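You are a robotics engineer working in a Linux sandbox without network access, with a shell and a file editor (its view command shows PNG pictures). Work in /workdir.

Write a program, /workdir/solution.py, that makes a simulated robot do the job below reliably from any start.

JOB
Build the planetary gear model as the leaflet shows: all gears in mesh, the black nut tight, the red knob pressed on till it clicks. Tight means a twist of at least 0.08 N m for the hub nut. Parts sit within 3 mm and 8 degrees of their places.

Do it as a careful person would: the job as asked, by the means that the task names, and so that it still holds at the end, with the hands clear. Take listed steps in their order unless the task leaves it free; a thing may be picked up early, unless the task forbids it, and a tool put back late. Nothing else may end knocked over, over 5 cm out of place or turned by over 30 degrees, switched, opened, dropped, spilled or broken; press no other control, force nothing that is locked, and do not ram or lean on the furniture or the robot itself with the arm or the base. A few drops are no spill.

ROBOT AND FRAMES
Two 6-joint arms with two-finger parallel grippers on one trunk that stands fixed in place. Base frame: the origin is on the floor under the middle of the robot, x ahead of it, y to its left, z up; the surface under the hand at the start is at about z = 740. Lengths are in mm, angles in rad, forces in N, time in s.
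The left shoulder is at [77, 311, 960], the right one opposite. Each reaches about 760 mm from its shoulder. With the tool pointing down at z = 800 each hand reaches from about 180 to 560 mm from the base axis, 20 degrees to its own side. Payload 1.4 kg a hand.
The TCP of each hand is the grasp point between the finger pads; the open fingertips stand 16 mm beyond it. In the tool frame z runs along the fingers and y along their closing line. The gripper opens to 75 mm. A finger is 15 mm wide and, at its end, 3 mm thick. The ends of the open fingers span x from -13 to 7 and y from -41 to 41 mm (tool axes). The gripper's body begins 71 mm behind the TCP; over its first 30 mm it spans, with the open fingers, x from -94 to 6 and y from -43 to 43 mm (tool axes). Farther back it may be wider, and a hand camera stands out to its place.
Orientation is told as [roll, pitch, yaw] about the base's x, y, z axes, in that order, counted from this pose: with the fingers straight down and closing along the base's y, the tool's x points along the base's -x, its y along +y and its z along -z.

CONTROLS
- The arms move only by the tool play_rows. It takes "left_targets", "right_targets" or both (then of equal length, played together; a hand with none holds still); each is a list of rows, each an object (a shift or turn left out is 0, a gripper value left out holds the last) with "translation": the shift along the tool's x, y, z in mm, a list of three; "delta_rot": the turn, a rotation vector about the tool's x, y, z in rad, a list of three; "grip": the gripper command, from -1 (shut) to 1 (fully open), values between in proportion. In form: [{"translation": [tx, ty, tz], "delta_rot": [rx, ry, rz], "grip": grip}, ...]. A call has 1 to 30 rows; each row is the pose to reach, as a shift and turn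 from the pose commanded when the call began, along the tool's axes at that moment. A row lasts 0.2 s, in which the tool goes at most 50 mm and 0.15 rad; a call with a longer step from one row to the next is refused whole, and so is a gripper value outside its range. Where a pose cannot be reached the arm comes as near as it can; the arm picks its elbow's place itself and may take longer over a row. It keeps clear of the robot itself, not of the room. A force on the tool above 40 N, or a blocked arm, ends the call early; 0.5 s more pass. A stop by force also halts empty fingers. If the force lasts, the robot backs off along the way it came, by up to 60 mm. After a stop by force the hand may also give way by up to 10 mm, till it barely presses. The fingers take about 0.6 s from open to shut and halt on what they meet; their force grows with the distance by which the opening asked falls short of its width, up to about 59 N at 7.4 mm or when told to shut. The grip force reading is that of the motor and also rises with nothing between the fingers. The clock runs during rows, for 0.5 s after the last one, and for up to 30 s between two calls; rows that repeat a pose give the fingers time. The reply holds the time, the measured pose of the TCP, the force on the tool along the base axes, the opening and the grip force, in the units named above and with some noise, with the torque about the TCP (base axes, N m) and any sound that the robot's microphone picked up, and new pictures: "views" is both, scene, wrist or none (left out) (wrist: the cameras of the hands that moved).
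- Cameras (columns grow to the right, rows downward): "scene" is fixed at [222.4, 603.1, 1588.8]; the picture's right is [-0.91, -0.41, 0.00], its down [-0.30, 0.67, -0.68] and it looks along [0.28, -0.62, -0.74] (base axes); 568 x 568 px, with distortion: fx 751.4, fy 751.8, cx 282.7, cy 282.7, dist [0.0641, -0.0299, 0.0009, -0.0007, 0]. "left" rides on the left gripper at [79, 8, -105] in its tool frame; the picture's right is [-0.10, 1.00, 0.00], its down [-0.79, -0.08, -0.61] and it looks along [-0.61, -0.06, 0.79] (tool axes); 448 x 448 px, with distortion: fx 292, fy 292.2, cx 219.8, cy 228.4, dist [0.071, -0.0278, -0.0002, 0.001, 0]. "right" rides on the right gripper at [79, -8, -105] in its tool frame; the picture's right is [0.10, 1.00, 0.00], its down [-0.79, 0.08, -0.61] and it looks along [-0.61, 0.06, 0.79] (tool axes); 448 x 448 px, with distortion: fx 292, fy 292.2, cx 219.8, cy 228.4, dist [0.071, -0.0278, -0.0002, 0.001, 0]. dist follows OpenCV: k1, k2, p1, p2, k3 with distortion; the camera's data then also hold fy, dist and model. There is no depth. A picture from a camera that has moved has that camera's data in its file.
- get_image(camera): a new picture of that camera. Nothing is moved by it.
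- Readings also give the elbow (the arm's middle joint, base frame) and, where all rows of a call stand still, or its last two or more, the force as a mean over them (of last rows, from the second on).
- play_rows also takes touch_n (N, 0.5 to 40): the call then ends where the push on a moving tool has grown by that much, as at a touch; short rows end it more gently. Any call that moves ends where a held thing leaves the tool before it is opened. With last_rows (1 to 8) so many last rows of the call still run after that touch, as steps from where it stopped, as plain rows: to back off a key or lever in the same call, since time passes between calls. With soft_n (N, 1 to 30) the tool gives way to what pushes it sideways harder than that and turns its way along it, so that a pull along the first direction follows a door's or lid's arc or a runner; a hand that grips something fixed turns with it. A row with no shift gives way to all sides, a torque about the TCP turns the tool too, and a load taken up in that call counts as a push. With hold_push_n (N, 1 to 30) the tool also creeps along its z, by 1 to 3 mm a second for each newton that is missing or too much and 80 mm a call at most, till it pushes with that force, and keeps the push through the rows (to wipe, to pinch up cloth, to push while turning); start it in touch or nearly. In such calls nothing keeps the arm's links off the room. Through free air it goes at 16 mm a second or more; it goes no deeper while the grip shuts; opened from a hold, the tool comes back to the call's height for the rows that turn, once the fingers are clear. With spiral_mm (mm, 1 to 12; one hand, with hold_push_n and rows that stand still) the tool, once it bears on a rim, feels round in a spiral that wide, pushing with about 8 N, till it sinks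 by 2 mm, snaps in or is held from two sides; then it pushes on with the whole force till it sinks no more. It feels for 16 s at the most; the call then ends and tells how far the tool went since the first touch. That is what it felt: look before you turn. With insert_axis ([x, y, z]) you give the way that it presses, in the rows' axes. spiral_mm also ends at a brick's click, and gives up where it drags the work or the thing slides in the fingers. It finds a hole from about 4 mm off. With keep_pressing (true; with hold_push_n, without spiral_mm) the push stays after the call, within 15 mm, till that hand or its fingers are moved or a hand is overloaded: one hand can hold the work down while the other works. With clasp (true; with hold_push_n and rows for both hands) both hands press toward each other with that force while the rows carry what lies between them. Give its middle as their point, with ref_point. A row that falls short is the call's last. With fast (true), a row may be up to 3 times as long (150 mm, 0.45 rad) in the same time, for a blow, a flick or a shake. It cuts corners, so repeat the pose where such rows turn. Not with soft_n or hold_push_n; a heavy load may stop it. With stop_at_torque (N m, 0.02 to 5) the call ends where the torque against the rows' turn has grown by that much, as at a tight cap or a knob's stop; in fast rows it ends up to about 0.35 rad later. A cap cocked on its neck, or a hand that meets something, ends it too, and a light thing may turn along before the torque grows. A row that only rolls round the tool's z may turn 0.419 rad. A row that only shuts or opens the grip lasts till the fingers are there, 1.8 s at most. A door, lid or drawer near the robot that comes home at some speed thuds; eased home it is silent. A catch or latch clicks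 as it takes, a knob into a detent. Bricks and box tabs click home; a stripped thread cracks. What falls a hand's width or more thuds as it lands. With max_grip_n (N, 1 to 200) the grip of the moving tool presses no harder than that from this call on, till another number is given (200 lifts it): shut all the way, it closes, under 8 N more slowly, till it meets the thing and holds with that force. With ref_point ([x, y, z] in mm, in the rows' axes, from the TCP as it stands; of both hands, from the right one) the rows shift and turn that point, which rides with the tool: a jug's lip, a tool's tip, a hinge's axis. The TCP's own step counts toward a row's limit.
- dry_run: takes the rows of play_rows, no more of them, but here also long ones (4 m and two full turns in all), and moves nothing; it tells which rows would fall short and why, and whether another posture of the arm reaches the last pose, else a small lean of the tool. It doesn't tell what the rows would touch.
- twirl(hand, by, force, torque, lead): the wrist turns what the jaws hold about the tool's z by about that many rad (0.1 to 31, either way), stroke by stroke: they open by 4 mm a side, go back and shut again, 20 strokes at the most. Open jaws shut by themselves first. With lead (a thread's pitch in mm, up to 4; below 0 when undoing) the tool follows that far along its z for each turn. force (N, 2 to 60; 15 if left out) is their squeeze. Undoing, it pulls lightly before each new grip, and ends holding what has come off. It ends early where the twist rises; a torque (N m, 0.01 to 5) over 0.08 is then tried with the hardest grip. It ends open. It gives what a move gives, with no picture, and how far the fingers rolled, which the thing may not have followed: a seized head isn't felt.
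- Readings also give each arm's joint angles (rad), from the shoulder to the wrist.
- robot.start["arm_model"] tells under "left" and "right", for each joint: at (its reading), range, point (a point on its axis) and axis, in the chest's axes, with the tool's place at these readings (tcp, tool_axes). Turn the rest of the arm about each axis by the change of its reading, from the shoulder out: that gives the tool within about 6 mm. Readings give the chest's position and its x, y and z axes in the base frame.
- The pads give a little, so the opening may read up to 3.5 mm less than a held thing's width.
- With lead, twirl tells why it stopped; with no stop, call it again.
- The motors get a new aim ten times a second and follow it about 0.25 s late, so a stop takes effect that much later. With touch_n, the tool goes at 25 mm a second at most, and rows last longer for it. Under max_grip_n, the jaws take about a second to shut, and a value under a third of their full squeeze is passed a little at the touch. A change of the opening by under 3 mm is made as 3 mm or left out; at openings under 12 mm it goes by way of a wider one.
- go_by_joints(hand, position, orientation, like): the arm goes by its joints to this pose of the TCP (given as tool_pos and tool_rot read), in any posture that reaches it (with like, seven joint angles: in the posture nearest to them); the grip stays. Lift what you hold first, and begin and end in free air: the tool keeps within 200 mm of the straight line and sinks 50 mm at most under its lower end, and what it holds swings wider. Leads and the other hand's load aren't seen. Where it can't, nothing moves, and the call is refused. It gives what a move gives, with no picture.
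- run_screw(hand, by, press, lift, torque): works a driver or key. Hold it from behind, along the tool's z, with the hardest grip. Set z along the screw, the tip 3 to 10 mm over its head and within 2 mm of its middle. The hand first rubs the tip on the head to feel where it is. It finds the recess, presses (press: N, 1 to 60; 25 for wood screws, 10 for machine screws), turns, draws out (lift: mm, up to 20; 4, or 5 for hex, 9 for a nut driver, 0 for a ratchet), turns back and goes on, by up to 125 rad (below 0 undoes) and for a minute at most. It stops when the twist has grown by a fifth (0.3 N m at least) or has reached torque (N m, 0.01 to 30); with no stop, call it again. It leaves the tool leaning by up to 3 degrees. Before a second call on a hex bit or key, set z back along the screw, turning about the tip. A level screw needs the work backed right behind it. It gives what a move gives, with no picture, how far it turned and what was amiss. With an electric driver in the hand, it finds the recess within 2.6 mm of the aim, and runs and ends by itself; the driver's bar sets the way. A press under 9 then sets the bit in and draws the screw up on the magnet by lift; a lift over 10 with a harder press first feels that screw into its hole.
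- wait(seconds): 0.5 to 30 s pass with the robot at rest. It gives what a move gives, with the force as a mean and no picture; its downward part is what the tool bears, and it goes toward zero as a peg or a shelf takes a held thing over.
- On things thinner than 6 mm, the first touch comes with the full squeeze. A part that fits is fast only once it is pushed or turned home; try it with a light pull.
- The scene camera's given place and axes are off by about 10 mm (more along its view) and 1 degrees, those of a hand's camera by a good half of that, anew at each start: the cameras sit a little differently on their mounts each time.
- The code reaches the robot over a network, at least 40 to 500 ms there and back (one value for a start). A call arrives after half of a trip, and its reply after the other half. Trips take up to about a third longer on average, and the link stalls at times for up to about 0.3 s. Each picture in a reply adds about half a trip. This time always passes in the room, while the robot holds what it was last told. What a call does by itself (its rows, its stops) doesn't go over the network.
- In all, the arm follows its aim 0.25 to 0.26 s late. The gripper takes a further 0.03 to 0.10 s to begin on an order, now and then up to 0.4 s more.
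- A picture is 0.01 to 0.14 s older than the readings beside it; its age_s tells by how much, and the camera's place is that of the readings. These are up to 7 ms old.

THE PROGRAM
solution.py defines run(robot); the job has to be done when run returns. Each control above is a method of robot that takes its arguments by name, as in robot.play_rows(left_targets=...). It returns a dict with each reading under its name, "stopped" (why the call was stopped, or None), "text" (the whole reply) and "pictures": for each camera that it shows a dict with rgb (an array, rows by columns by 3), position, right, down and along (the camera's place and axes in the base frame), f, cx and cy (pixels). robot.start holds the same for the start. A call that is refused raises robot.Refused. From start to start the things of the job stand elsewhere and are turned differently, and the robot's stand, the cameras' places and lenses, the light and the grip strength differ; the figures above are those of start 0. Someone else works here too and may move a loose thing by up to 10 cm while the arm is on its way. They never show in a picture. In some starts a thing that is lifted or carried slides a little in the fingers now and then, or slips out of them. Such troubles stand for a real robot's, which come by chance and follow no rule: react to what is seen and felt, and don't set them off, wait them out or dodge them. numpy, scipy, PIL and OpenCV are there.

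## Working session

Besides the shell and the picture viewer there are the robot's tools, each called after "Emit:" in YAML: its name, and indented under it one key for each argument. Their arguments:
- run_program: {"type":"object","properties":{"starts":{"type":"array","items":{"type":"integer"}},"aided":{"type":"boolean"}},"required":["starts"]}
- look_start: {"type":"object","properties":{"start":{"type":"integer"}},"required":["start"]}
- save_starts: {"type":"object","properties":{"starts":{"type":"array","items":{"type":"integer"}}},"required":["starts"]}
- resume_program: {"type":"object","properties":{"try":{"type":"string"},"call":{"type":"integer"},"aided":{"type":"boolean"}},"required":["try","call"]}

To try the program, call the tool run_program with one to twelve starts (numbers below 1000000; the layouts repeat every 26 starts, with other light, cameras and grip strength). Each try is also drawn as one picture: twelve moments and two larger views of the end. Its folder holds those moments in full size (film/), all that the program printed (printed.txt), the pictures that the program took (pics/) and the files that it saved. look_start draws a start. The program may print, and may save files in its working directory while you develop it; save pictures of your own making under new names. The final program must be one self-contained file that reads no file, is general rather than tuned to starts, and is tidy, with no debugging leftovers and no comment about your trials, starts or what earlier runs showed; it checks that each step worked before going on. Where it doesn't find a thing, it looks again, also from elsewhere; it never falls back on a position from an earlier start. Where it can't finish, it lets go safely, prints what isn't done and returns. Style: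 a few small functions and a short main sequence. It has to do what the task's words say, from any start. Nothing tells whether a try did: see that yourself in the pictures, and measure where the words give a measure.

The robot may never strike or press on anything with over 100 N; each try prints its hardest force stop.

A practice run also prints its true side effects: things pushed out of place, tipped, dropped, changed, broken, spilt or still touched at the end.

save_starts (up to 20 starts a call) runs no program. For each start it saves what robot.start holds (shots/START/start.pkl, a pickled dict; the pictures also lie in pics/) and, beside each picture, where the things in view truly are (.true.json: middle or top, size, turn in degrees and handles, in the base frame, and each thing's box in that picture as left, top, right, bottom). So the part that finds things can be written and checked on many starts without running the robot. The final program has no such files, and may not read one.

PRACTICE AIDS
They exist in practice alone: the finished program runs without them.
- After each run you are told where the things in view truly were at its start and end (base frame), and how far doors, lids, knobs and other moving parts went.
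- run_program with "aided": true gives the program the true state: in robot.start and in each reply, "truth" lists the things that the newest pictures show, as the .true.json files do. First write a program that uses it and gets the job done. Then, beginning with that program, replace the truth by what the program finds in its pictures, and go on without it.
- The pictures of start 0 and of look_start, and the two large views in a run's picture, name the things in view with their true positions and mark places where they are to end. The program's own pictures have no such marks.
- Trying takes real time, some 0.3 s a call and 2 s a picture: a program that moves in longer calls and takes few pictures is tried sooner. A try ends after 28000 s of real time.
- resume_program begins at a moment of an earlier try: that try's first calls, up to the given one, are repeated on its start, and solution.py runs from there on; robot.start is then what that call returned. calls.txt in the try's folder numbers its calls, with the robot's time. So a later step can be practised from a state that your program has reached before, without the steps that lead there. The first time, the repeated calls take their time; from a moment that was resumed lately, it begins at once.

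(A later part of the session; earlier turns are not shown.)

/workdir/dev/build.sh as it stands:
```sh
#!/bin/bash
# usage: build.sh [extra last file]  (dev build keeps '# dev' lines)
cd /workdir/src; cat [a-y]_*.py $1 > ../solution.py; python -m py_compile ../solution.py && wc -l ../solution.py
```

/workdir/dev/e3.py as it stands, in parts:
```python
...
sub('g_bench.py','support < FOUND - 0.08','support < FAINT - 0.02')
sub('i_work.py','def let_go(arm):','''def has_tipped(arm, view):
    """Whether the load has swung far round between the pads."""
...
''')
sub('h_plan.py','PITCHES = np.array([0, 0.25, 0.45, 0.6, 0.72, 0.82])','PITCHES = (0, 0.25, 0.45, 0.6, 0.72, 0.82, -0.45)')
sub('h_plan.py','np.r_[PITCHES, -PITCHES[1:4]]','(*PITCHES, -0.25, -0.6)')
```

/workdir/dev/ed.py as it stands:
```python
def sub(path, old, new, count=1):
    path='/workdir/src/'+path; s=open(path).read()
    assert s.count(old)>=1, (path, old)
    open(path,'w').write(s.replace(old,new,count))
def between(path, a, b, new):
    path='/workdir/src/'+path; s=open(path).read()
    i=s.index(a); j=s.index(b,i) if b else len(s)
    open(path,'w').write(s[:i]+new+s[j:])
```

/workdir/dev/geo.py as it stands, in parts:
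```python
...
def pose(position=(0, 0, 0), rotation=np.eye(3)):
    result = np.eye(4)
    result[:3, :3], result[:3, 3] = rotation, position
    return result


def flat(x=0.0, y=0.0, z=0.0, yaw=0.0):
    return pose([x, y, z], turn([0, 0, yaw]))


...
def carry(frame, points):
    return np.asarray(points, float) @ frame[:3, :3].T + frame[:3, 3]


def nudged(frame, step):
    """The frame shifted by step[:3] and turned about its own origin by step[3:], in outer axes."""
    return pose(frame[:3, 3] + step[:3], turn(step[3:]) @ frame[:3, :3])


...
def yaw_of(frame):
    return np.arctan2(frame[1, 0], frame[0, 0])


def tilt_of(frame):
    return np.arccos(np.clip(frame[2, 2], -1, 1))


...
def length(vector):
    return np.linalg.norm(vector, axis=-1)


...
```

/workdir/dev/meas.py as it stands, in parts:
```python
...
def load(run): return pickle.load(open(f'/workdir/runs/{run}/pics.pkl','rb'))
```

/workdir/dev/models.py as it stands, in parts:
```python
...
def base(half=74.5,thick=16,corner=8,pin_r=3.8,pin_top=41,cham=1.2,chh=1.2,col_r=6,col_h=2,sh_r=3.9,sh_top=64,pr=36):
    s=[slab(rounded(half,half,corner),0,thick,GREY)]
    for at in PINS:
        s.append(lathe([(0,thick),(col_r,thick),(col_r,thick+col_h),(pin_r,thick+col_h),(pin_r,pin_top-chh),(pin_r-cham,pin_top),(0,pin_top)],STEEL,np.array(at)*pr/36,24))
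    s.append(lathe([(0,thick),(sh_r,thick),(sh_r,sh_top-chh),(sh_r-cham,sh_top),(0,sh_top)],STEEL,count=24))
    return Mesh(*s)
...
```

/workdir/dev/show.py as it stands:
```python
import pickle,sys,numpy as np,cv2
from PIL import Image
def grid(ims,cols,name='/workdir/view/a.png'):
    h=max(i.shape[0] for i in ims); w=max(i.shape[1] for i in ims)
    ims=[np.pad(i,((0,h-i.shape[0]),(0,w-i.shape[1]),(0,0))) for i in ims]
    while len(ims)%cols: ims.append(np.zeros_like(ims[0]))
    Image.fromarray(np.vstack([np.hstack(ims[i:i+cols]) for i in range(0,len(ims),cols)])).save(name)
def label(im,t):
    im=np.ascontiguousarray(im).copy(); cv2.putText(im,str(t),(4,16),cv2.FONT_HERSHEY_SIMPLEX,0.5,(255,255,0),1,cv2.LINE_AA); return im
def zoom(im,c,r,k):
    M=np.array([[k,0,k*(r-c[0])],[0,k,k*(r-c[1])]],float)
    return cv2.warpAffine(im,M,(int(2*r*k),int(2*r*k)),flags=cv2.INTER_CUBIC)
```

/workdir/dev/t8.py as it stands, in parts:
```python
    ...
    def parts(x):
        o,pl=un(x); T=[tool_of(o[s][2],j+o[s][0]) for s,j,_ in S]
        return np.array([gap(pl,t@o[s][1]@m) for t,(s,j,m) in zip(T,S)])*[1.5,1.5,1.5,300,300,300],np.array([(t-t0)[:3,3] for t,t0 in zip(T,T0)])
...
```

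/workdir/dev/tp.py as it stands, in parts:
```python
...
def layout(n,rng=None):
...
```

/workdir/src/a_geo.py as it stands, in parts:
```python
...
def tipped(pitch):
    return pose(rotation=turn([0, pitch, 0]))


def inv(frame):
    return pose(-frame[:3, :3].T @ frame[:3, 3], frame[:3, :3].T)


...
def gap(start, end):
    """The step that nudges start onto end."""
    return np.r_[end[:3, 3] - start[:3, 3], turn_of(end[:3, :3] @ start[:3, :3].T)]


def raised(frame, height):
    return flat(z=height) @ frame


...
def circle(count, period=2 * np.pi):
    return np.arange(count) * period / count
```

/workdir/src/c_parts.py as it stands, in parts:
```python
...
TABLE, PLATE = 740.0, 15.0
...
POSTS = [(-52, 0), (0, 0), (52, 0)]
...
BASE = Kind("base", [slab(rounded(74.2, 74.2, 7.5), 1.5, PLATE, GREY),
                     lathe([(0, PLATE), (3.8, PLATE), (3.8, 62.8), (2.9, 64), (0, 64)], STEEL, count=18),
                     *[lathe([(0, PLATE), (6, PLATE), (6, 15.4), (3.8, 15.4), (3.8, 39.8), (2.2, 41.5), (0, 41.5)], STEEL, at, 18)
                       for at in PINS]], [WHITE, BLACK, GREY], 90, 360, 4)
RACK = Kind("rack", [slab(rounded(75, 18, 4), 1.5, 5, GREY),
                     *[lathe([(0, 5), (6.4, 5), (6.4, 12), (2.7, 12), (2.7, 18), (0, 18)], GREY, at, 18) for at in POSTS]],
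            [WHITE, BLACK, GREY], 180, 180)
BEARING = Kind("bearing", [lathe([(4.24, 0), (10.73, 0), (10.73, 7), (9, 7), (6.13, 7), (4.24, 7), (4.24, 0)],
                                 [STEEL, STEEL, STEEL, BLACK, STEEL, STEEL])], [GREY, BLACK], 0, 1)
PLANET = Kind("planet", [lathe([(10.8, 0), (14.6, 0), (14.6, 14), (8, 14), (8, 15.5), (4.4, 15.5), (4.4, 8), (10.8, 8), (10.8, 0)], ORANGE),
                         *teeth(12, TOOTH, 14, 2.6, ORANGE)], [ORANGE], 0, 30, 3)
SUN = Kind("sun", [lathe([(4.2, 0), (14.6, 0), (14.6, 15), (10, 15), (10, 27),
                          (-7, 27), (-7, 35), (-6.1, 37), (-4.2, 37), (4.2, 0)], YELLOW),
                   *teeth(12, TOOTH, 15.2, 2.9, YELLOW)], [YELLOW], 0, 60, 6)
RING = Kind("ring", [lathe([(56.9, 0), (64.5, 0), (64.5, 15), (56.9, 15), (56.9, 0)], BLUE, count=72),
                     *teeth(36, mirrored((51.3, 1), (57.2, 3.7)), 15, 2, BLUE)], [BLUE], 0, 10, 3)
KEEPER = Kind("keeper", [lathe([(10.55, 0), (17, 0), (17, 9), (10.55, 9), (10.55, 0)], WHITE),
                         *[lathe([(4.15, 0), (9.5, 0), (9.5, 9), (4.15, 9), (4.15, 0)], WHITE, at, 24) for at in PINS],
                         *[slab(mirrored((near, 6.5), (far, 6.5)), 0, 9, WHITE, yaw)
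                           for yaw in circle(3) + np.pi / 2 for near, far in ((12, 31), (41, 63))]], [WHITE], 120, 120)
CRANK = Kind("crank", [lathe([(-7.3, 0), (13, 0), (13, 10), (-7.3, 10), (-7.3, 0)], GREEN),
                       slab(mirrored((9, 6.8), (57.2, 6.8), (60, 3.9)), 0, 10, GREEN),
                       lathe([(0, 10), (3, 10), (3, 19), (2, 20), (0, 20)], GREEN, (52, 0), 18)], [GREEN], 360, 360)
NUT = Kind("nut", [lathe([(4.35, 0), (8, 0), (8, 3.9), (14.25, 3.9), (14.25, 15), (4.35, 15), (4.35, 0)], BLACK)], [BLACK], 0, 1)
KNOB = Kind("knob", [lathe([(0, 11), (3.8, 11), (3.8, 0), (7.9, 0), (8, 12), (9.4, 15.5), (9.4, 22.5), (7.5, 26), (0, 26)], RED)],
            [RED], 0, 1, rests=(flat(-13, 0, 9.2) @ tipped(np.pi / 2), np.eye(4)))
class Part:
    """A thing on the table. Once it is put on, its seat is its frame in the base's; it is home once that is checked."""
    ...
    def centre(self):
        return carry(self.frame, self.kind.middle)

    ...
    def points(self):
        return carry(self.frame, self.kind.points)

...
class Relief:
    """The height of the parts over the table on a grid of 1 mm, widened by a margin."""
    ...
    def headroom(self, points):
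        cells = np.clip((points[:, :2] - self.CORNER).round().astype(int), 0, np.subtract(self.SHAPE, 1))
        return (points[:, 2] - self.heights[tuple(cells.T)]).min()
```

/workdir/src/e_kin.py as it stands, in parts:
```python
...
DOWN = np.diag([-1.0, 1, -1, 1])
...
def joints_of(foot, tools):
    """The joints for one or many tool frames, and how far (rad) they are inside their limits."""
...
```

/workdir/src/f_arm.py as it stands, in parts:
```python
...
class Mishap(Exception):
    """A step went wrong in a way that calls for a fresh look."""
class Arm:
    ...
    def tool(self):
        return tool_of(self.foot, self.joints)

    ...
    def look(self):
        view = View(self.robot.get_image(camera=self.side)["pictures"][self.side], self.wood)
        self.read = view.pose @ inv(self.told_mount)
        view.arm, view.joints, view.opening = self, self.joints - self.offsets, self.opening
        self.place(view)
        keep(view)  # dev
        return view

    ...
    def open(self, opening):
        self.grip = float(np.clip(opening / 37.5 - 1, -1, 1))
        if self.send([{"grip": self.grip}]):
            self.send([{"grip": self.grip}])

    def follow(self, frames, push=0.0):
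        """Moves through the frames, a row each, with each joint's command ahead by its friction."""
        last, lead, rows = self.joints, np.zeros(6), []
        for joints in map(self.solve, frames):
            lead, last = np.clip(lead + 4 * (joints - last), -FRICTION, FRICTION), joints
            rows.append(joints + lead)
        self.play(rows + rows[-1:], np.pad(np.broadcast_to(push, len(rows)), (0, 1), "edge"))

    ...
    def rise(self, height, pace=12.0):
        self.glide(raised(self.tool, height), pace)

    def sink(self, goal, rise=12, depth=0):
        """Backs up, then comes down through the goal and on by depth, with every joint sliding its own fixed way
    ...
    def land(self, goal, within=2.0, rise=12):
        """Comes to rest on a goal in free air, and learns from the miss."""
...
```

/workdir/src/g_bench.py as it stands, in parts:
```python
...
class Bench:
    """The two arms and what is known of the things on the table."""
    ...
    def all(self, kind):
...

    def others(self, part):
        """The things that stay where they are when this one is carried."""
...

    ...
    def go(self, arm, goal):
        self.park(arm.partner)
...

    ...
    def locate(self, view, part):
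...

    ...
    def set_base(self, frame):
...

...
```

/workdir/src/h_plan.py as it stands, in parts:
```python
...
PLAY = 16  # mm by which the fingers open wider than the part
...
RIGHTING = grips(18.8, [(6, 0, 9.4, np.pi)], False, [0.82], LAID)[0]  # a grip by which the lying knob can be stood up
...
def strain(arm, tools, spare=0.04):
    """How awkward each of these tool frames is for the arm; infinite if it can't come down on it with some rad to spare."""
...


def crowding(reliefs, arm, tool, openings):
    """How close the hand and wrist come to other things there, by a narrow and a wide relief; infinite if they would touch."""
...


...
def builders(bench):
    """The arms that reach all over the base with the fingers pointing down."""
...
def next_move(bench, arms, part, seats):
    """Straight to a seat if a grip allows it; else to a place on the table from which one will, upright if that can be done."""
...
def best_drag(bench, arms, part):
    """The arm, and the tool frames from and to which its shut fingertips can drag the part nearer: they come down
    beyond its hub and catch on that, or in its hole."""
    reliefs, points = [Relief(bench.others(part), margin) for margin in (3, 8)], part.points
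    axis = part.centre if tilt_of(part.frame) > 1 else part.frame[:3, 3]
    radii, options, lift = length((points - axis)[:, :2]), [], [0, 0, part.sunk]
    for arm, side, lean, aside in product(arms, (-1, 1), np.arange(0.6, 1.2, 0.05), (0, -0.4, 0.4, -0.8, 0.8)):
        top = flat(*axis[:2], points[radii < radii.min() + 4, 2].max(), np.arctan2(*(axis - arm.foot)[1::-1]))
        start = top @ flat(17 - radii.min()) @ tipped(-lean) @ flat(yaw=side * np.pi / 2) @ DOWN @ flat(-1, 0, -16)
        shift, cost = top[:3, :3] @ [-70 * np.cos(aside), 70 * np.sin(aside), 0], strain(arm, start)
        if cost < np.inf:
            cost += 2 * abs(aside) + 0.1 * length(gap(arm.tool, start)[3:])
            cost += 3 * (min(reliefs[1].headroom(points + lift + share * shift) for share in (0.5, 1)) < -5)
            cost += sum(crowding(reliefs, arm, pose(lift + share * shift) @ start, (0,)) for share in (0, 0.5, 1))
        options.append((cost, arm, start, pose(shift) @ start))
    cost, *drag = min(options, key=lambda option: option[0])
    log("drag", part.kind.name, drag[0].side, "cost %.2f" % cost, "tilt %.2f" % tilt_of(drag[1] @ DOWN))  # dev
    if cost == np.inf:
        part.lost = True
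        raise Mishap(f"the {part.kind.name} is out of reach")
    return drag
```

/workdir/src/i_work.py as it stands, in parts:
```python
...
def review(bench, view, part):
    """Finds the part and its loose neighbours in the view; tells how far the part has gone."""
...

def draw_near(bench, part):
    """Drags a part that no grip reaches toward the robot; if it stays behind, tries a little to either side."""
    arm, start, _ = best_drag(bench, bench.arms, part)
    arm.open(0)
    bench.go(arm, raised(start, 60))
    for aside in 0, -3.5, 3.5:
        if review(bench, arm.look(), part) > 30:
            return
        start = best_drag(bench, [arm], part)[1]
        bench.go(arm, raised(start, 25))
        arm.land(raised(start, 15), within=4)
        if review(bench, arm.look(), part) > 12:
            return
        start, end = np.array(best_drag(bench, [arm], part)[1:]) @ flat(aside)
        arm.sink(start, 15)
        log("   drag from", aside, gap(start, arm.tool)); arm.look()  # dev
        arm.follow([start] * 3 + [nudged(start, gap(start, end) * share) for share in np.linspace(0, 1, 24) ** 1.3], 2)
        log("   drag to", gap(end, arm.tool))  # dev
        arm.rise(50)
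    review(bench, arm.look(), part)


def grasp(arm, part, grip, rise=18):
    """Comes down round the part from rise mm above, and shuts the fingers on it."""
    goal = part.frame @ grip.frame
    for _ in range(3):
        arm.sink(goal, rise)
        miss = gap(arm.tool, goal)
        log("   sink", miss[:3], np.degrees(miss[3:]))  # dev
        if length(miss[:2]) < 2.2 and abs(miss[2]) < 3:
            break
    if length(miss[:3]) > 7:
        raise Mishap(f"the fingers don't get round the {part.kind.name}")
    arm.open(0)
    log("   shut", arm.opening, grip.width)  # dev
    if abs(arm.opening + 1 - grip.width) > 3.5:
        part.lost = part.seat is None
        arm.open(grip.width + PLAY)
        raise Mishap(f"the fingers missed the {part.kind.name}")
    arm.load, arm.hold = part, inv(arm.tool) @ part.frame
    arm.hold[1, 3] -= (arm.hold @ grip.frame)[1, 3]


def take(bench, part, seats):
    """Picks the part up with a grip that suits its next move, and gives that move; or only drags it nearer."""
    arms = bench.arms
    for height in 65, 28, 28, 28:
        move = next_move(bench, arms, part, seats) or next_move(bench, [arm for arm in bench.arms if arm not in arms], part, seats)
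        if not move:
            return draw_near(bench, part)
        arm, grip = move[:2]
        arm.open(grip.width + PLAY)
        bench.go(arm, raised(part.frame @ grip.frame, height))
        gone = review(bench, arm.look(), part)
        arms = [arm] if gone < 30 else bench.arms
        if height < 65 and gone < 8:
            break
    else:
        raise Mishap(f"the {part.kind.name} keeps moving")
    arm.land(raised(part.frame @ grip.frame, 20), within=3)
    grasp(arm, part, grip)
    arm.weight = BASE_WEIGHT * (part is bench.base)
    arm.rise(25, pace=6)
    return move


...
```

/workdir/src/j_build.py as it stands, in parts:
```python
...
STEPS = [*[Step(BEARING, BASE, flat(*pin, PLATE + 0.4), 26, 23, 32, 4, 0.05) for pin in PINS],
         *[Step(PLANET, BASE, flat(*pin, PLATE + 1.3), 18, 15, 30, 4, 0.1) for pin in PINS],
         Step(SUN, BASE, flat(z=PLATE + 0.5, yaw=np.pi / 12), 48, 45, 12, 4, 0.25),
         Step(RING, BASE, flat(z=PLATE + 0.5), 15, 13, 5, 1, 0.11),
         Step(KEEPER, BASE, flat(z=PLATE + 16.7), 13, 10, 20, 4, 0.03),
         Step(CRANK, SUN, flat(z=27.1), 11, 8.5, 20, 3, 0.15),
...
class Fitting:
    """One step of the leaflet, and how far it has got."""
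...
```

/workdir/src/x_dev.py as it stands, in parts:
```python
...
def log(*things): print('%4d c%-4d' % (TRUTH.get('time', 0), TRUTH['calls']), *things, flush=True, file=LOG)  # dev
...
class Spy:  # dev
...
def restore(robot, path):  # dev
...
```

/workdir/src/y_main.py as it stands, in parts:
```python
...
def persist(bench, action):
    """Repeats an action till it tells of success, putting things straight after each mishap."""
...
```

```bash
cd /workdir/dev && cp -r ../src src_bak_038 && python - <<'E'
from ed import *
between('i_work.py','def draw_near','def grasp','''def pull(bench, arm, part, start, end):
    """Comes down on the part and draws it along by short stretches. If the fingertips slide over it instead,
    they lift off before they get to its edge and tip it."""
    arm.sink(start, 15, depth=10)
    log("   drag from 0", gap(start, arm.tool)); arm.look()  # dev
    lead = start[:2, 3] - part.centre[:2]
    for shares in np.linspace(0, 1, 27).reshape(-1, 3):
        arm.follow([nudged(start, gap(start, end) * share) for share in shares], 2)
        gone = bench.locate(arm.look(), part)
        log("   at", gap(start, arm.tool)[:3], "slip", arm.tool[:2, 3] - part.centre[:2] - lead)  # dev
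        if gone > 30 or length(arm.tool[:2, 3] - part.centre[:2] - lead) > 19:
            break
    arm.rise(50)


def draw_near(bench, part):
    """Drags a part that no grip reaches toward the robot; if it stays behind, tries a little to either side."""
    origin, (arm, start, _) = part.centre, best_drag(bench, bench.arms, part)
    arm.open(0)
    bench.go(arm, raised(start, 60))
    review(bench, arm.look(), part)
    for aside in 0, -3.5, 3.5:
        if length(part.centre - origin) > 30:
            return
        start = best_drag(bench, [arm], part)[1]
        bench.go(arm, raised(start, 25))
        arm.land(raised(start, 15), within=4)
        if review(bench, arm.look(), part) < 12:
            pull(bench, arm, part, *np.array(best_drag(bench, [arm], part)[1:]) @ flat(aside))
            review(bench, arm.look(), part)


''')
between('i_work.py','def take(','    arm.land(raised(part.frame','''def take(bench, part, seats):
    """Picks the part up with a grip that suits its next move, and gives that move; or only drags it nearer.
    An outstretched arm sees it elsewhere than a bent one, so after a few looks a grip that still reaches it is kept."""
    arms, kept = bench.arms, None
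    for looks in range(6):
        move = kept or next_move(bench, arms, part, seats) or next_move(bench, [arm for arm in bench.arms if arm not in arms], part, seats)
        if not move:
            return draw_near(bench, part)
        arm, grip = move[:2]
        arm.open(grip.width + PLAY)
        bench.go(arm, raised(part.frame @ grip.frame, 28 if looks else 65))
        gone = review(bench, arm.look(), part)
        if looks and gone < 8:
            break
        arms = [arm] if gone < 30 else bench.arms
        kept = looks > 1 and gone < 30 and strain(arm, part.frame @ grip.frame) < np.inf and move
    else:
        raise Mishap(f"the {part.kind.name} keeps moving")
''')
sub('h_plan.py','''        start = top @ flat(17 - radii.min()) @ tipped(-lean) @ flat(yaw=side * np.pi / 2) @ DOWN @ flat(-1, 0, -16)
        shift, cost = top[:3, :3] @ [-70 * np.cos(aside), 70 * np.sin(aside), 0], strain(arm, start)
''','''        away = np.array([np.cos(aside), np.sin(aside), 0])
        start = top @ pose((17 - radii.min()) * away) @ tipped(-lean) @ flat(yaw=side * np.pi / 2) @ DOWN @ flat(-1, 0, -16)
        shift, cost = -70 * top[:3, :3] @ away, strain(arm, start)
''')
E
cat > ../src/z_res.py <<'E'
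def run(robot):
    bench = restore(Spy(robot), '/workdir/runs/039_start121/c0301.pkl')
    for arm in bench.arms: arm.reply = robot.start
    for p in bench.parts: p.home = p.seat is not None
    for step in STEPS[4:6]: persist(bench, Fitting(bench, step).attempt)
E
./build.sh z_res.py
```

```text
1785 ../solution.py
```

Emit:
resume_program:
  try: "039_start121"
  call: 301
  aided: true

```text
start 121: the program ran to its end; ended at 838 s after 154 calls; force stops 0; side effects: none; picture: runs/041_start121/film.png
truly, at the start (base frame, mm): gear base middle [356.0, -206.0, 772.0], turned -2.0 degrees; ball bearing middle [460.0, 162.0, 755.0], turned -91.0 degrees; planet gear middle [761.0, 208.0, 748.0], turned -29.0 degrees; ball bearing middle [460.0, 110.0, 755.0], turned -90.0 degrees; planet gear middle [681.0, -45.0, 748.0], turned 145.0 degrees; ball bearing middle [460.0, 58.0, 755.0], turned -90.0 degrees; planet gear middle [391.0, 138.0, 748.0], turned 72.0 degrees; sun gear middle [534.0, 19.0, 758.0], turned -148.0 degrees; ring gear middle [559.0, -147.0, 747.0], turned 0.0 degrees; three-armed keeper middle [542.0, 150.0, 744.0], turned 86.0 degrees; crank arm middle [611.0, -403.0, 750.0], turned -115.0 degrees; hub nut middle [323.0, 48.0, 747.0], turned 57.0 degrees; crank knob middle [501.0, -314.0, 749.0], turned 101.0 degrees
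truly, at the end (base frame, mm): gear base middle [356.0, -206.0, 772.0], turned -2.0 degrees; planet gear middle [387.0, -225.0, 763.0], turned -137.0 degrees; ball bearing middle [325.0, -224.0, 759.0], turned -137.0 degrees; planet gear middle [325.0, -224.0, 763.0], turned 163.0 degrees; planet gear middle [358.0, -171.0, 763.0], turned 103.0 degrees; sun gear middle [534.0, 19.0, 758.0], turned -148.0 degrees; ring gear middle [559.0, -147.0, 747.0], turned 0.0 degrees; three-armed keeper middle [542.0, 150.0, 744.0], turned 86.0 degrees; crank arm middle [611.0, -403.0, 750.0], turned -115.0 degrees; hub nut middle [323.0, 48.0, 747.0], turned 57.0 degrees; crank knob middle [501.0, -314.0, 749.0], turned 101.0 degrees
```

```bash
cd /workdir/runs && grep -E "drag| at |MISH|plan |checkp|noticed [0-9]+ planet" 041_start121/log.txt | cut -c1-170
```

```text
   0 c301  checkpoint planet
   0 c301  drag planet right cost 2.76 tilt 0.75
 575 c305    noticed 0 planet [683.6 -51.  748.4] [0.6 0.8 0.3] TRUE-me [-2.6  6.  -0.4] foot [740.0, 755.0] tilt 0 yaw 145.0
 575 c305  drag planet right cost 1.83 tilt 0.80
 581 c308    noticed 1 planet [682.8 -51.1 747.7] [-0.8 -0.2 -0.7] TRUE-me [-1.8  6.1  0.3] foot [740.0, 755.0] tilt 0 yaw 145.0
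 581 c308  drag planet right cost 2.63 tilt 0.80
 585 c309     drag from 0 [ 1.1 -0.6 -2.8  0.  -0.   0. ]
 587 c312    noticed 3 planet [679.1 -53.  746.6] [-3.7 -1.9 -1.1] TRUE-me [-1.1  7.   1.4] foot [740.0, 756.0] tilt 0 yaw 145.0
 587 c312     at [-3.2 -2.1 -3.4] slip [ 0.5 -0.2]
 589 c314    noticed 4 planet [671.8 -53.8 746.4] [-7.3 -0.8 -0.2] TRUE-me [-0.8  5.8  1.6] foot [740.0, 756.0] tilt 0 yaw 146.0
 589 c314     at [-10.7  -2.9  -3.4] slip [ 0.3 -0.3]
 591 c316    noticed 5 planet [662.2 -53.2 746.5] [-9.7  0.6  0. ] TRUE-me [-1.2  6.2  1.5] foot [740.0, 756.0] tilt 0 yaw 146.0
 591 c316     at [-20.5  -2.4  -3.2] slip [ 0.1 -0.3]
 593 c318    noticed 6 planet [654.2 -53.5 746.4] [-8.  -0.3 -0.1] TRUE-me [-1.2  6.5  1.6] foot [740.0, 756.0] tilt 0 yaw 146.0
 593 c318     at [-28.7  -2.6  -3.2] slip [-0.1 -0.2]
 595 c320    noticed 7 planet [646.1 -52.7 746.6] [-8.1  0.8  0.2] TRUE-me [-1.1  5.7  1.4] foot [740.0, 756.0] tilt 0 yaw 148.0
 595 c320     at [-36.8  -1.1  -3.3] slip [-0.1  0.5]
 597 c322    noticed 8 planet [638.2 -52.6 746.5] [-7.9  0.2 -0.2] TRUE-me [-1.2  5.6  1.5] foot [740.0, 756.0] tilt 0 yaw 148.0
 597 c322     at [-44.5  -0.7  -3.4] slip [0.1 0.7]
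 599 c324    noticed 9 planet [629.1 -53.3 746.5] [-9.1 -0.8  0.1] TRUE-me [-1.1  5.3  1.5] foot [740.0, 755.0] tilt 0 yaw 149.0
 599 c324     at [-53.8  -1.   -3.4] slip [-0.1  1.1]
 601 c326    noticed 10 planet [621.2 -53.5 746.4] [-7.9 -0.2 -0.1] TRUE-me [-1.2  5.5  1.6] foot [740.0, 756.0] tilt 0 yaw 149.0
 601 c326     at [-61.7  -1.1  -3.4] slip [-0.2  1.2]
 604 c328    noticed 11 planet [613.2 -53.2 746.4] [-8.   0.3 -0.1] TRUE-me [-1.2  5.2  1.6] foot [740.0, 756.0] tilt 0 yaw 150.0
 604 c328     at [-69.8  -0.5  -3.5] slip [-0.3  1.5]
 606 c330    noticed 12 planet [612.9 -54.4 747.4] [-0.4 -1.2  1.1] TRUE-me [-1.9  6.4  0.6] foot [740.0, 755.0] tilt 0 yaw 150.0
 606 c330  checkpoint planet
 606 c330  plan planet right [310. -60. 740.] cost 3.04 tilt 0.60 rolls [0.1, 0.6]
 612 c333    noticed 13 planet [612.7 -52.  748.2] [-0.2  2.4  0.8] TRUE-me [-1.7  4.  -0.2] foot [740.0, 755.0] tilt 0 yaw 150.0
 612 c333  plan planet right [310. -60. 740.] cost 1.90 tilt 0.60 rolls [0.1, 0.6]
 616 c336    noticed 14 planet [612.4 -52.7 748.1] [-0.2 -0.8 -0.1] TRUE-me [-1.4  4.7 -0.1] foot [740.0, 755.0] tilt 0 yaw 150.0
 645 c349  checkpoint planet
 645 c349  plan planet right final cost 0.70 tilt 0.00 rolls [0.1, -0.0]
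 649 c352    noticed 16 planet [309.9 -57.3 750.1] [-1.1  0.8  2.1] TRUE-me [ 0.1 -0.7 -2.1] foot [740.0, 755.0] tilt 0 yaw -164.0
 649 c352  plan planet right final cost -0.34 tilt 0.00 rolls [0.0, -0.0]
 652 c355    noticed 17 planet [310.3 -56.8 749.3] [ 0.4  0.5 -0.8] TRUE-me [-0.3 -1.2 -1.3] foot [740.0, 755.0] tilt 0 yaw -164.0
 695 c375  checkpoint planet
 695 c375  drag planet left cost 2.36 tilt 1.00
 708 c381    noticed 24 planet [757.  209.2 738.7] [ 1.7 -1.5 -1. ] TRUE-me [ 4.  -1.2  9.3] foot [740.0, 755.0] tilt 0 yaw -29.0
 708 c381  drag planet left cost 2.27 tilt 1.00
 713 c384    noticed 25 planet [756.3 207.6 737.9] [-0.7 -1.6 -0.8] TRUE-me [ 4.7  0.4 10.1] foot [740.0, 755.0] tilt 0 yaw -29.0
 713 c384  drag planet left cost 2.26 tilt 1.00
 718 c385     drag from 0 [ 2.  -0.8 -1.9 -0.  -0.  -0. ]
 719 c388    noticed 27 planet [751.1 207.8 736.8] [-5.2  0.2 -1.1] TRUE-me [ 4.9  0.2 11.2] foot [740.0, 756.0] tilt 0 yaw -28.0
 719 c388     at [-4.8  0.1 -2.7] slip [ 0.4 -0.1]
 721 c390    noticed 28 planet [743.8 208.1 736.6] [-7.3  0.3 -0.2] TRUE-me [ 5.2 -0.1 11.4] foot [740.0, 756.0] tilt 0 yaw -28.0
 721 c390     at [-12.5   0.3  -2.7] slip [ 0.  -0.2]
 723 c392    noticed 29 planet [735.2 208.6 736.8] [-8.6  0.5  0.2] TRUE-me [ 4.8  0.4 11.2] foot [740.0, 756.0] tilt 0 yaw -28.0
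 723 c392     at [-21.    1.   -2.5] slip [ 0.1 -0. ]
 725 c394    noticed 30 planet [727.4 208.9 736.8] [-7.8  0.3 -0. ] TRUE-me [ 4.6  0.1 11.2] foot [740.0, 756.0] tilt 0 yaw -28.0
 725 c394     at [-29.1   1.2  -2.3] slip [-0.2 -0.1]
 728 c396    noticed 31 planet [719.7 210.4 736.7] [-7.7  1.4 -0.1] TRUE-me [ 4.3 -0.4 11.3] foot [740.0, 756.0] tilt 0 yaw -28.0
 728 c396     at [-37.1   2.6  -2.4] slip [-0.5 -0.1]
 730 c398    noticed 32 planet [712.5 211.7 736.8] [-7.2  1.3  0.1] TRUE-me [ 4.5  0.3 11.2] foot [740.0, 756.0] tilt 0 yaw -28.0
 730 c398     at [-44.4   4.   -2.3] slip [-0.5 -0.1]
 732 c400    noticed 33 planet [704.3 213.  736.7] [-8.2  1.3 -0.1] TRUE-me [ 4.7  0.  11.3] foot [740.0, 755.0] tilt 0 yaw -28.0
 732 c400     at [-52.8   5.3  -2.2] slip [-0.8 -0.1]
 734 c402    noticed 34 planet [696.1 213.4 736.8] [-8.2  0.4  0.1] TRUE-me [ 4.9  0.6 11.2] foot [740.0, 756.0] tilt 0 yaw -28.0
 734 c402     at [-61.    5.9  -2.2] slip [-0.9  0.1]
 736 c404    noticed 35 planet [687.4 214.4 737. ] [-8.7  1.   0.1] TRUE-me [ 4.6  0.6 11. ] foot [740.0, 756.0] tilt 0 yaw -28.0
 736 c404     at [-70.    6.8  -1.8] slip [-1.1  0.1]
 739 c406    noticed 36 planet [685.  215.7 738.6] [-2.4  1.4  1.7] TRUE-me [ 4.  -0.7  9.4] foot [740.0, 755.0] tilt 0 yaw -28.0
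 739 c406  checkpoint planet
 739 c406  plan planet left [310. -60. 740.] cost 3.72 tilt 0.71 rolls [0.1, -0.3]
 746 c410    noticed 37 planet [684.1 218.7 740.9] [-0.8  2.9  2.3] TRUE-me [ 4.9 -3.7  7.1] foot [740.0, 755.0] tilt 0 yaw -28.0
 746 c410  plan planet left [310. -60. 740.] cost 2.59 tilt 0.71 rolls [0.1, -0.3]
 749 c413    noticed 38 planet [684.5 218.4 741. ] [ 0.4 -0.3  0.1] TRUE-me [ 4.5 -3.4  7. ] foot [740.0, 755.0] tilt 0 yaw -28.0
 779 c426  checkpoint planet
 779 c426  plan planet right final cost 0.36 tilt 0.00 rolls [0.1, 0.0]
 792 c432    noticed 40 planet [315.6 -59.  749.9] [3.3 2.8 1.9] TRUE-me [-1.6 -2.  -1.9] foot [740.0, 755.0] tilt 0 yaw -104.0
 792 c432  plan planet right final cost -0.95 tilt 0.00 rolls [0.1, 0.0]
 794 c435    noticed 41 planet [315.5 -59.2 749.2] [-0.1 -0.2 -0.7] TRUE-me [-1.5 -1.8 -1.2] foot [740.0, 755.0] tilt 0 yaw -104.0
```

```bash
cd /workdir/dev && sed -n '1,/^    return b/p' tp.py > tl.py && cat > t38.py <<'E'
from tl import *
rows={}; gaps=[]
for n in range(26):
    b=layout(n); B=np.array([p.centre for p in b.all(BEARING)])
    if len(B)<3: print(n,'few',len(b.parts)); continue
    ry=np.median(B[:,1]); print(n,len(b.parts),np.median(B[:,0]),ry,end=' | ')
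    for p in b.parts:
        if p.kind is not BEARING: rows.setdefault(p.kind.name,[]).append([p.centre[0],p.centre[1]-ry,p.centre[1]])
    P=[p for p in b.parts]
    gaps.append(min(length(p.points[::7,None,:2]-q.points[None,::7,:2]).min() for p in P for q in P if p is not q and not p.kind is q.kind is BEARING))
print(np.sort(gaps))
for k,r in rows.items(): r=np.array(r); print(k,len(r),r.min(0),r.max(0))
pickle.dump(rows,open('spread.pkl','wb'))
im=np.full((900,1100,3),255,np.uint8)
for (k,r),c in zip(sorted(rows.items()),[(90,90,90),(0,160,0),(0,200,200),(255,0,0),(0,0,0),(255,140,0),(0,0,255),(200,200,0)]):
    for x,y,_ in r: cv2.circle(im,(int(400-y),int(900-x)),6,c,-1)
grid([im],1)
E
python t38.py
```

```text
0 13 460.0 110.0 | 1 13 460.0 60.0 | 2 13 460.0 126.0 | 3 13 460.0 260.0 | 4 13 460.0 210.0 | 5 13 460.0 110.0 | 6 13 510.0 210.0 | 7 13 460.0 260.0 | 8 13 460.0 60.0 | 9 13 460.0 110.0 | 10 13 460.0 160.0 | 11 13 460.0 60.0 | 12 13 460.0 260.0 | 13 13 460.0 160.0 | 14 13 460.0 160.0 | 15 13 460.0 260.0 | 16 13 460.0 60.0 | 17 13 460.0 110.0 | 18 13 510.0 210.0 | 19 12 460.0 60.0 | 20 13 460.0 110.0 | 21 13 460.0 59.0 | 22 13 460.0 210.0 | 23 13 460.0 160.0 | 24 13 460.0 160.0 | 25 13 460.0 60.0 | [ 8.82 10.49 15.11 18.7  19.41 20.41 23.12 24.25 25.25 27.82 29.88 31.84 32.28 32.38 32.52 33.1  35.37 36.17 38.   38.67 39.33 47.33 48.06 48.18 49.49 54.14]
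base 26 [ 317. -382. -272.] [ 635. -159.   63.]
planet 77 [ 303. -336. -273.] [768. 200. 414.]
sun 26 [ 284. -314. -254.] [734. 166. 376.]
ring 26 [ 432. -573. -479.] [ 708. -257. -100.]
keeper 26 [542. -39.  50.] [691. 112. 372.]
crank 26 [ 283. -548. -482.] [ 712. -170.   40.]
nut 26 [ 285. -510. -389.] [631. -62.  48.]
knob 26 [ 333. -544. -438.] [ 644. -158.   52.]
```

View /workdir/view/a.png

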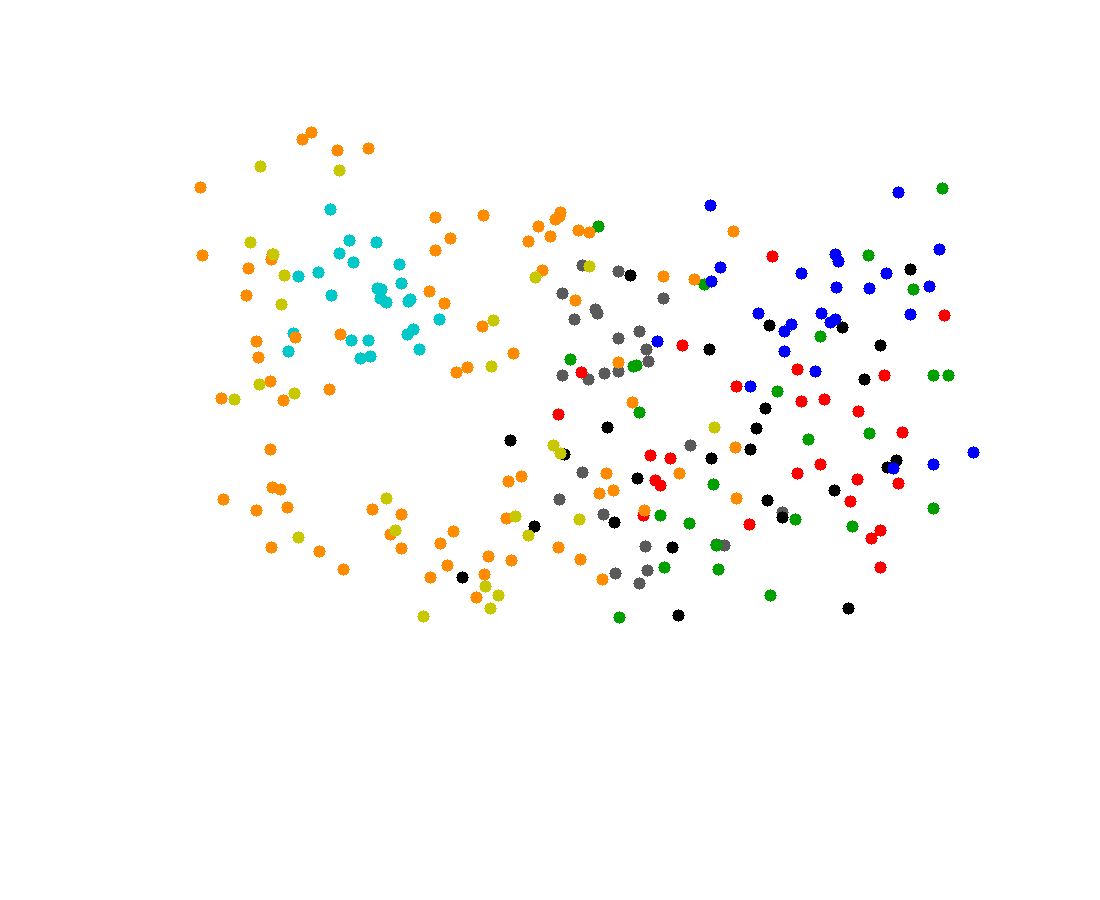

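```bash
cd /workdir/dev && python - <<'E'
import pickle,glob,numpy as np
for d in sorted(glob.glob('/workdir/runs/035_*')):
    c=pickle.load(open(sorted(glob.glob(d+'/c0*.pkl'))[1],'rb')); r=[f for k,f,*_ in c['parts'] if k=='rack'][0]; t=c['table']
    ys=np.flatnonzero(t[300])-700; xs=np.flatnonzero(t[:,700])+50; print(r[:2,3].round(),ys[0]-round(r[1,3]),ys[-1]-round(r[1,3]),xs[0])
E
cat > tq.py <<'E'
from tl import *
lib.log=lambda *a:None
rows=pickle.load(open('/workdir/dev/spread.pkl','rb'))
r=R(); r.start=pickle.load(open('/workdir/shots/0/start.pkl','rb'))
def synth(n):
    rng=np.random.default_rng(n); b=Bench(r); ry=rng.choice([60,60,110,110,160,160,210,260]); rx=rng.choice([460]*12+[510])
    b.table=np.zeros(Relief.SHAPE,np.uint8); b.table[95:,max(ry-770+700,0):ry+400+700]=1
    rack=flat(rx,ry,TABLE,np.pi/2); b.parts=[Part(RACK,rack)]+[Part(BEARING,rack@flat(*p,12)) for p in POSTS]
    for k in KEEPER,BASE,RING,SUN,PLANET,PLANET,PLANET,CRANK,NUT,KNOB:
        S=np.array(rows[k.name])
        while 1:
            c=S[rng.integers(len(S)),:2]+rng.normal(0,30,2)+[0,ry]
            if not(S[:,0].min()-10<c[0]<S[:,0].max()+10 and S[:,2].min()-15<c[1]<S[:,2].max()+15): continue
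            if np.hypot(c[0]-60,abs(c[1])-300)>np.hypot(S[:,0]-60,abs(S[:,2])-300).max()+10: continue
            f=flat(yaw=rng.uniform(0,6.3) if k is not KEEPER else rng.normal(1.57,.2))@k.rests[0]; p=Part(k,flat(*(c-carry(f,k.middle)[:2]),TABLE)@f)
            if Relief(b.parts,14).headroom(p.points*[1,1,0]+[0,0,TABLE])>-.1 and Relief([p],14).headroom(np.concatenate([q.points for q in b.parts])*[1,1,0]+[0,0,TABLE])>-.1: break
        b.parts.append(p)
    b.base=b.all(BASE)[0]; return b
def sim(b):
    out=['%s'%b.base.centre[:2].round()]; p=b.base
    try:
        for k in range(6):
            if builders(b): break
            m=next_move(b,b.arms,b.base,[])
            if m: b.set_base(m.goal); out.append('base->%s'%m.goal[:2,3].round())
            else: a,f,g=best_drag(b,b.arms,p); p.frame=g@inv(f)@p.frame; out.append('BASEDRAG')
        out.append('/'.join(a.side[0] for a in builders(b)))
        for st in STEPS:
            loose=[p for p in b.all(st.kind) if p.seat is None]
            p=min(loose,key=lambda p:length(p.centre-b.base.centre)); w=st.kind.name[:2]+':'
            for k in range(6):
                m=next_move(b,b.arms,p,b.all(st.host)[0].frame@st.seat@np.array([flat(yaw=y) for y in circle({KEEPER:3,CRANK:6,SUN:12,PLANET:12}.get(st.kind,24))]))
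                if not m:
                    a,f,g=best_drag(b,b.arms,p); p.frame=g@inv(f)@p.frame; w+='drag%d'%(10*tilt_of(f@DOWN)+.5); continue
                w+=m.arm.side[0].upper()+'%d'%(10*tilt_of(p.frame@m.grip.frame@DOWN)+.5)+('' if p.kind is not KNOB else '>%d'%(10*tilt_of(m.goal@m.grip.frame@DOWN)+.5))
                p.frame=m.goal if tilt_of(m.goal)>1 or m.final else flat(*m.goal[:2,3],TABLE,yaw_of(m.goal))
                if m.final: p.seat=inv(b.base.frame)@m.goal; break
            else: w+='LOOP'
            out.append(w)
    except Exception as e: out.append('FAIL %r at %s'%(e,p.centre))
    return ' '.join(out)
if __name__=='__main__':
  for n in range(*map(int,sys.argv[1:])):
    t=time.time(); print(n,sim(synth(n)),'%.0fs'%(time.time()-t),flush=True)
E
(timeout 560 python tq.py 0 400 2 > /tmp/q0.txt &  timeout 560 python tq.py 1 400 2 > /tmp/q1.txt; wait); cat /tmp/q[01].txt | wc -l; grep -h -E "FAIL|LOOP|BASEDRAG" /tmp/q[01].txt | cut -c1-220; grep -h -o -E " ..:drag" /tmp/q[01].txt | sort | uniq -c
```

```text
[456. 162.] -840 428 129
[458.  58.] -758 412 128
[457. 260.] -895 381 131
[458. 161.] -837 432 134
[456. 160.] -832 430 129
[455. 261.] -825 395 125
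[455.  58.] -758 433 134
[456. 113.] -794 425 133
[508. 212.] -827 422 181
[458.  60.] -760 438 132
[451. 109.] -809 439 138
[458.  61.] -761 432 135
342
212 [ 623. -106.] BASEDRAG BASEDRAG BASEDRAG r be:R0 be:R3 be:L0R0 pl:R0 pl:R0 pl:L0R0 su:R0 ri:R0 ke:L6R0 cr:R0 nu:R0 kn:R0>0R8>8R0>0 4s
312 [ 607. -106.] BASEDRAG BASEDRAG BASEDRAG r be:R0 be:L0 be:L0 pl:R0 pl:R0 pl:L0 su:L3 ri:R0 ke:L5R0 cr:R0 nu:R0 kn:R0>0R8>8R3>3 3s
75 [328. -42.] r/l be:L0 be:L0 be:L0 pl:L0 pl:L5L0 pl:R7L0 su:L0 ri:R6R0 ke:L3 cr:R3 nu:R0 kn:R0>0R0>0R0>0R0>0R0>0R0>0LOOP 7s
81 [ 389. -282.] r be:R0 be:R3 be:L0R0 pl:R0 pl:R7R0 pl:L0R0 su:R0 ri:R0 ke:L3R0 cr:R3 nu:R0 kn:R0>0R0>0R0>0R0>0R0>0R0>0LOOP 5s
103 [ 341. -243.] r be:L0R0 be:L0R0 be:L0R0 pl:L0R0 pl:L0R0 pl:L0R0 su:L7R0 ri:R5R0 ke:L5R0 cr:L0R0 nu:R0 kn:R3>3R0>0R0>0R0>0R0>0R0>0LOOP 7s
     69  pl:drag
```

```bash
cd /workdir/dev && cat > t39.py <<'E'
from tq import *
import lib
for n in map(int,sys.argv[1:]):
    L=[]; lib.log=lambda *a:L.append(a)
    b=synth(n); print(sim(b))
    for l in L[-6:]: print(*l)
    k=b.all(KNOB)[0]; reliefs=[Relief(b.others(k),m) for m in (3,8)]
    for a in b.arms:
        t=k.frame@RIGHTING.frame; print(a.side,strain(a,t),joints_of(a.foot,t),crowding(reliefs,a,t,(18.8,34.8)),k.sunk)
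E
python t39.py 75 81 103; grep -h -o "kn:[^ ]*" /tmp/q[01].txt | awk '{print gsub(/[RL]/,"")}' | sort | uniq -c
```

```text
[328. -42.] r/l be:L0 be:L0 be:L0 pl:L0 pl:L5L0 pl:R7L0 su:L0 ri:R6R0 ke:L3 cr:R3 nu:R0 kn:R0>0R0>0R0>0R0>0R0>0R0>0LOOP
plan knob right [ 416.5  -271.26  749.2 ] cost 5.41 tilt 0.00 rolls [-0.6, -1.1]
plan knob right [ 376.5  -271.26  749.2 ] cost 5.50 tilt 0.00 rolls [0.4, 0.3]
plan knob right [ 416.5  -271.26  749.2 ] cost 5.15 tilt 0.00 rolls [0.3, 0.4]
plan knob right [ 376.5  -271.26  749.2 ] cost 5.50 tilt 0.00 rolls [0.4, 0.3]
plan knob right [ 416.5  -271.26  749.2 ] cost 5.15 tilt 0.00 rolls [0.3, 0.4]
plan knob right [ 376.5  -271.26  749.2 ] cost 5.50 tilt 0.00 rolls [0.4, 0.3]
right 1.86408799451642 (array([ 0.47,  0.52,  0.73, -1.31, -0.82, -1.49]), 0.4667539655264037) inf 0
left 1.64220660171399 (array([-1.07,  1.13, -0.4 , -1.56,  0.02,  0.01]), 0.6542920125970686) inf 0
[ 389. -282.] r be:R0 be:R3 be:L0R0 pl:R0 pl:R7R0 pl:L0R0 su:R0 ri:R0 ke:L3R0 cr:R3 nu:R0 kn:R0>0R0>0R0>0R0>0R0>0R0>0LOOP
plan knob right [ 350.  -513.   749.2] cost 5.92 tilt 0.00 rolls [-0.4, -0.9]
plan knob right [ 416.5  -511.26  749.2 ] cost 5.97 tilt 0.00 rolls [0.5, 1.0]
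plan knob right [ 350.  -513.   749.2] cost 5.78 tilt 0.00 rolls [1.0, 0.5]
plan knob right [ 416.5  -511.26  749.2 ] cost 5.97 tilt 0.00 rolls [0.5, 1.0]
plan knob right [ 350.  -513.   749.2] cost 5.78 tilt 0.00 rolls [1.0, 0.5]
plan knob right [ 416.5  -511.26  749.2 ] cost 5.97 tilt 0.00 rolls [0.5, 1.0]
right 1.7177346222653391 (array([-0.35,  0.55,  0.8 , -2.05, -0.49, -0.52]), 0.39790761061099844) inf 0
left inf (array([-1.17,  1.58, -1.33, -1.07,  0.09,  0.09]), -0.2806253189347234) inf 0
[ 341. -243.] r be:L0R0 be:L0R0 be:L0R0 pl:L0R0 pl:L0R0 pl:L0R0 su:L7R0 ri:R5R0 ke:L5R0 cr:L0R0 nu:R0 kn:R3>3R0>0R0>0R0>0R0>0R0>0LOOP
plan knob right [ 370.  -473.   749.2] cost 7.10 tilt 0.25 rolls [-0.7, 0.5]
plan knob right [ 416.5  -471.26  749.2 ] cost 5.79 tilt 0.00 rolls [0.4, 0.9]
plan knob right [ 370.  -473.   749.2] cost 5.85 tilt 0.00 rolls [0.9, 0.4]
plan knob right [ 416.5  -471.26  749.2 ] cost 5.79 tilt 0.00 rolls [0.4, 0.9]
plan knob right [ 370.  -473.   749.2] cost 5.85 tilt 0.00 rolls [0.9, 0.4]
plan knob right [ 416.5  -471.26  749.2 ] cost 5.79 tilt 0.00 rolls [0.4, 0.9]
right 1.7346353972283526 (array([-0.23,  0.53,  0.84, -2.  , -0.56, -0.63]), 0.3620435281668464) inf 0
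left inf (array([-1.15,  1.58, -1.33, -1.07,  0.08,  0.07]), -0.2806253189347234) inf 0
    168 2
    132 3
     39 4
      3 7
```

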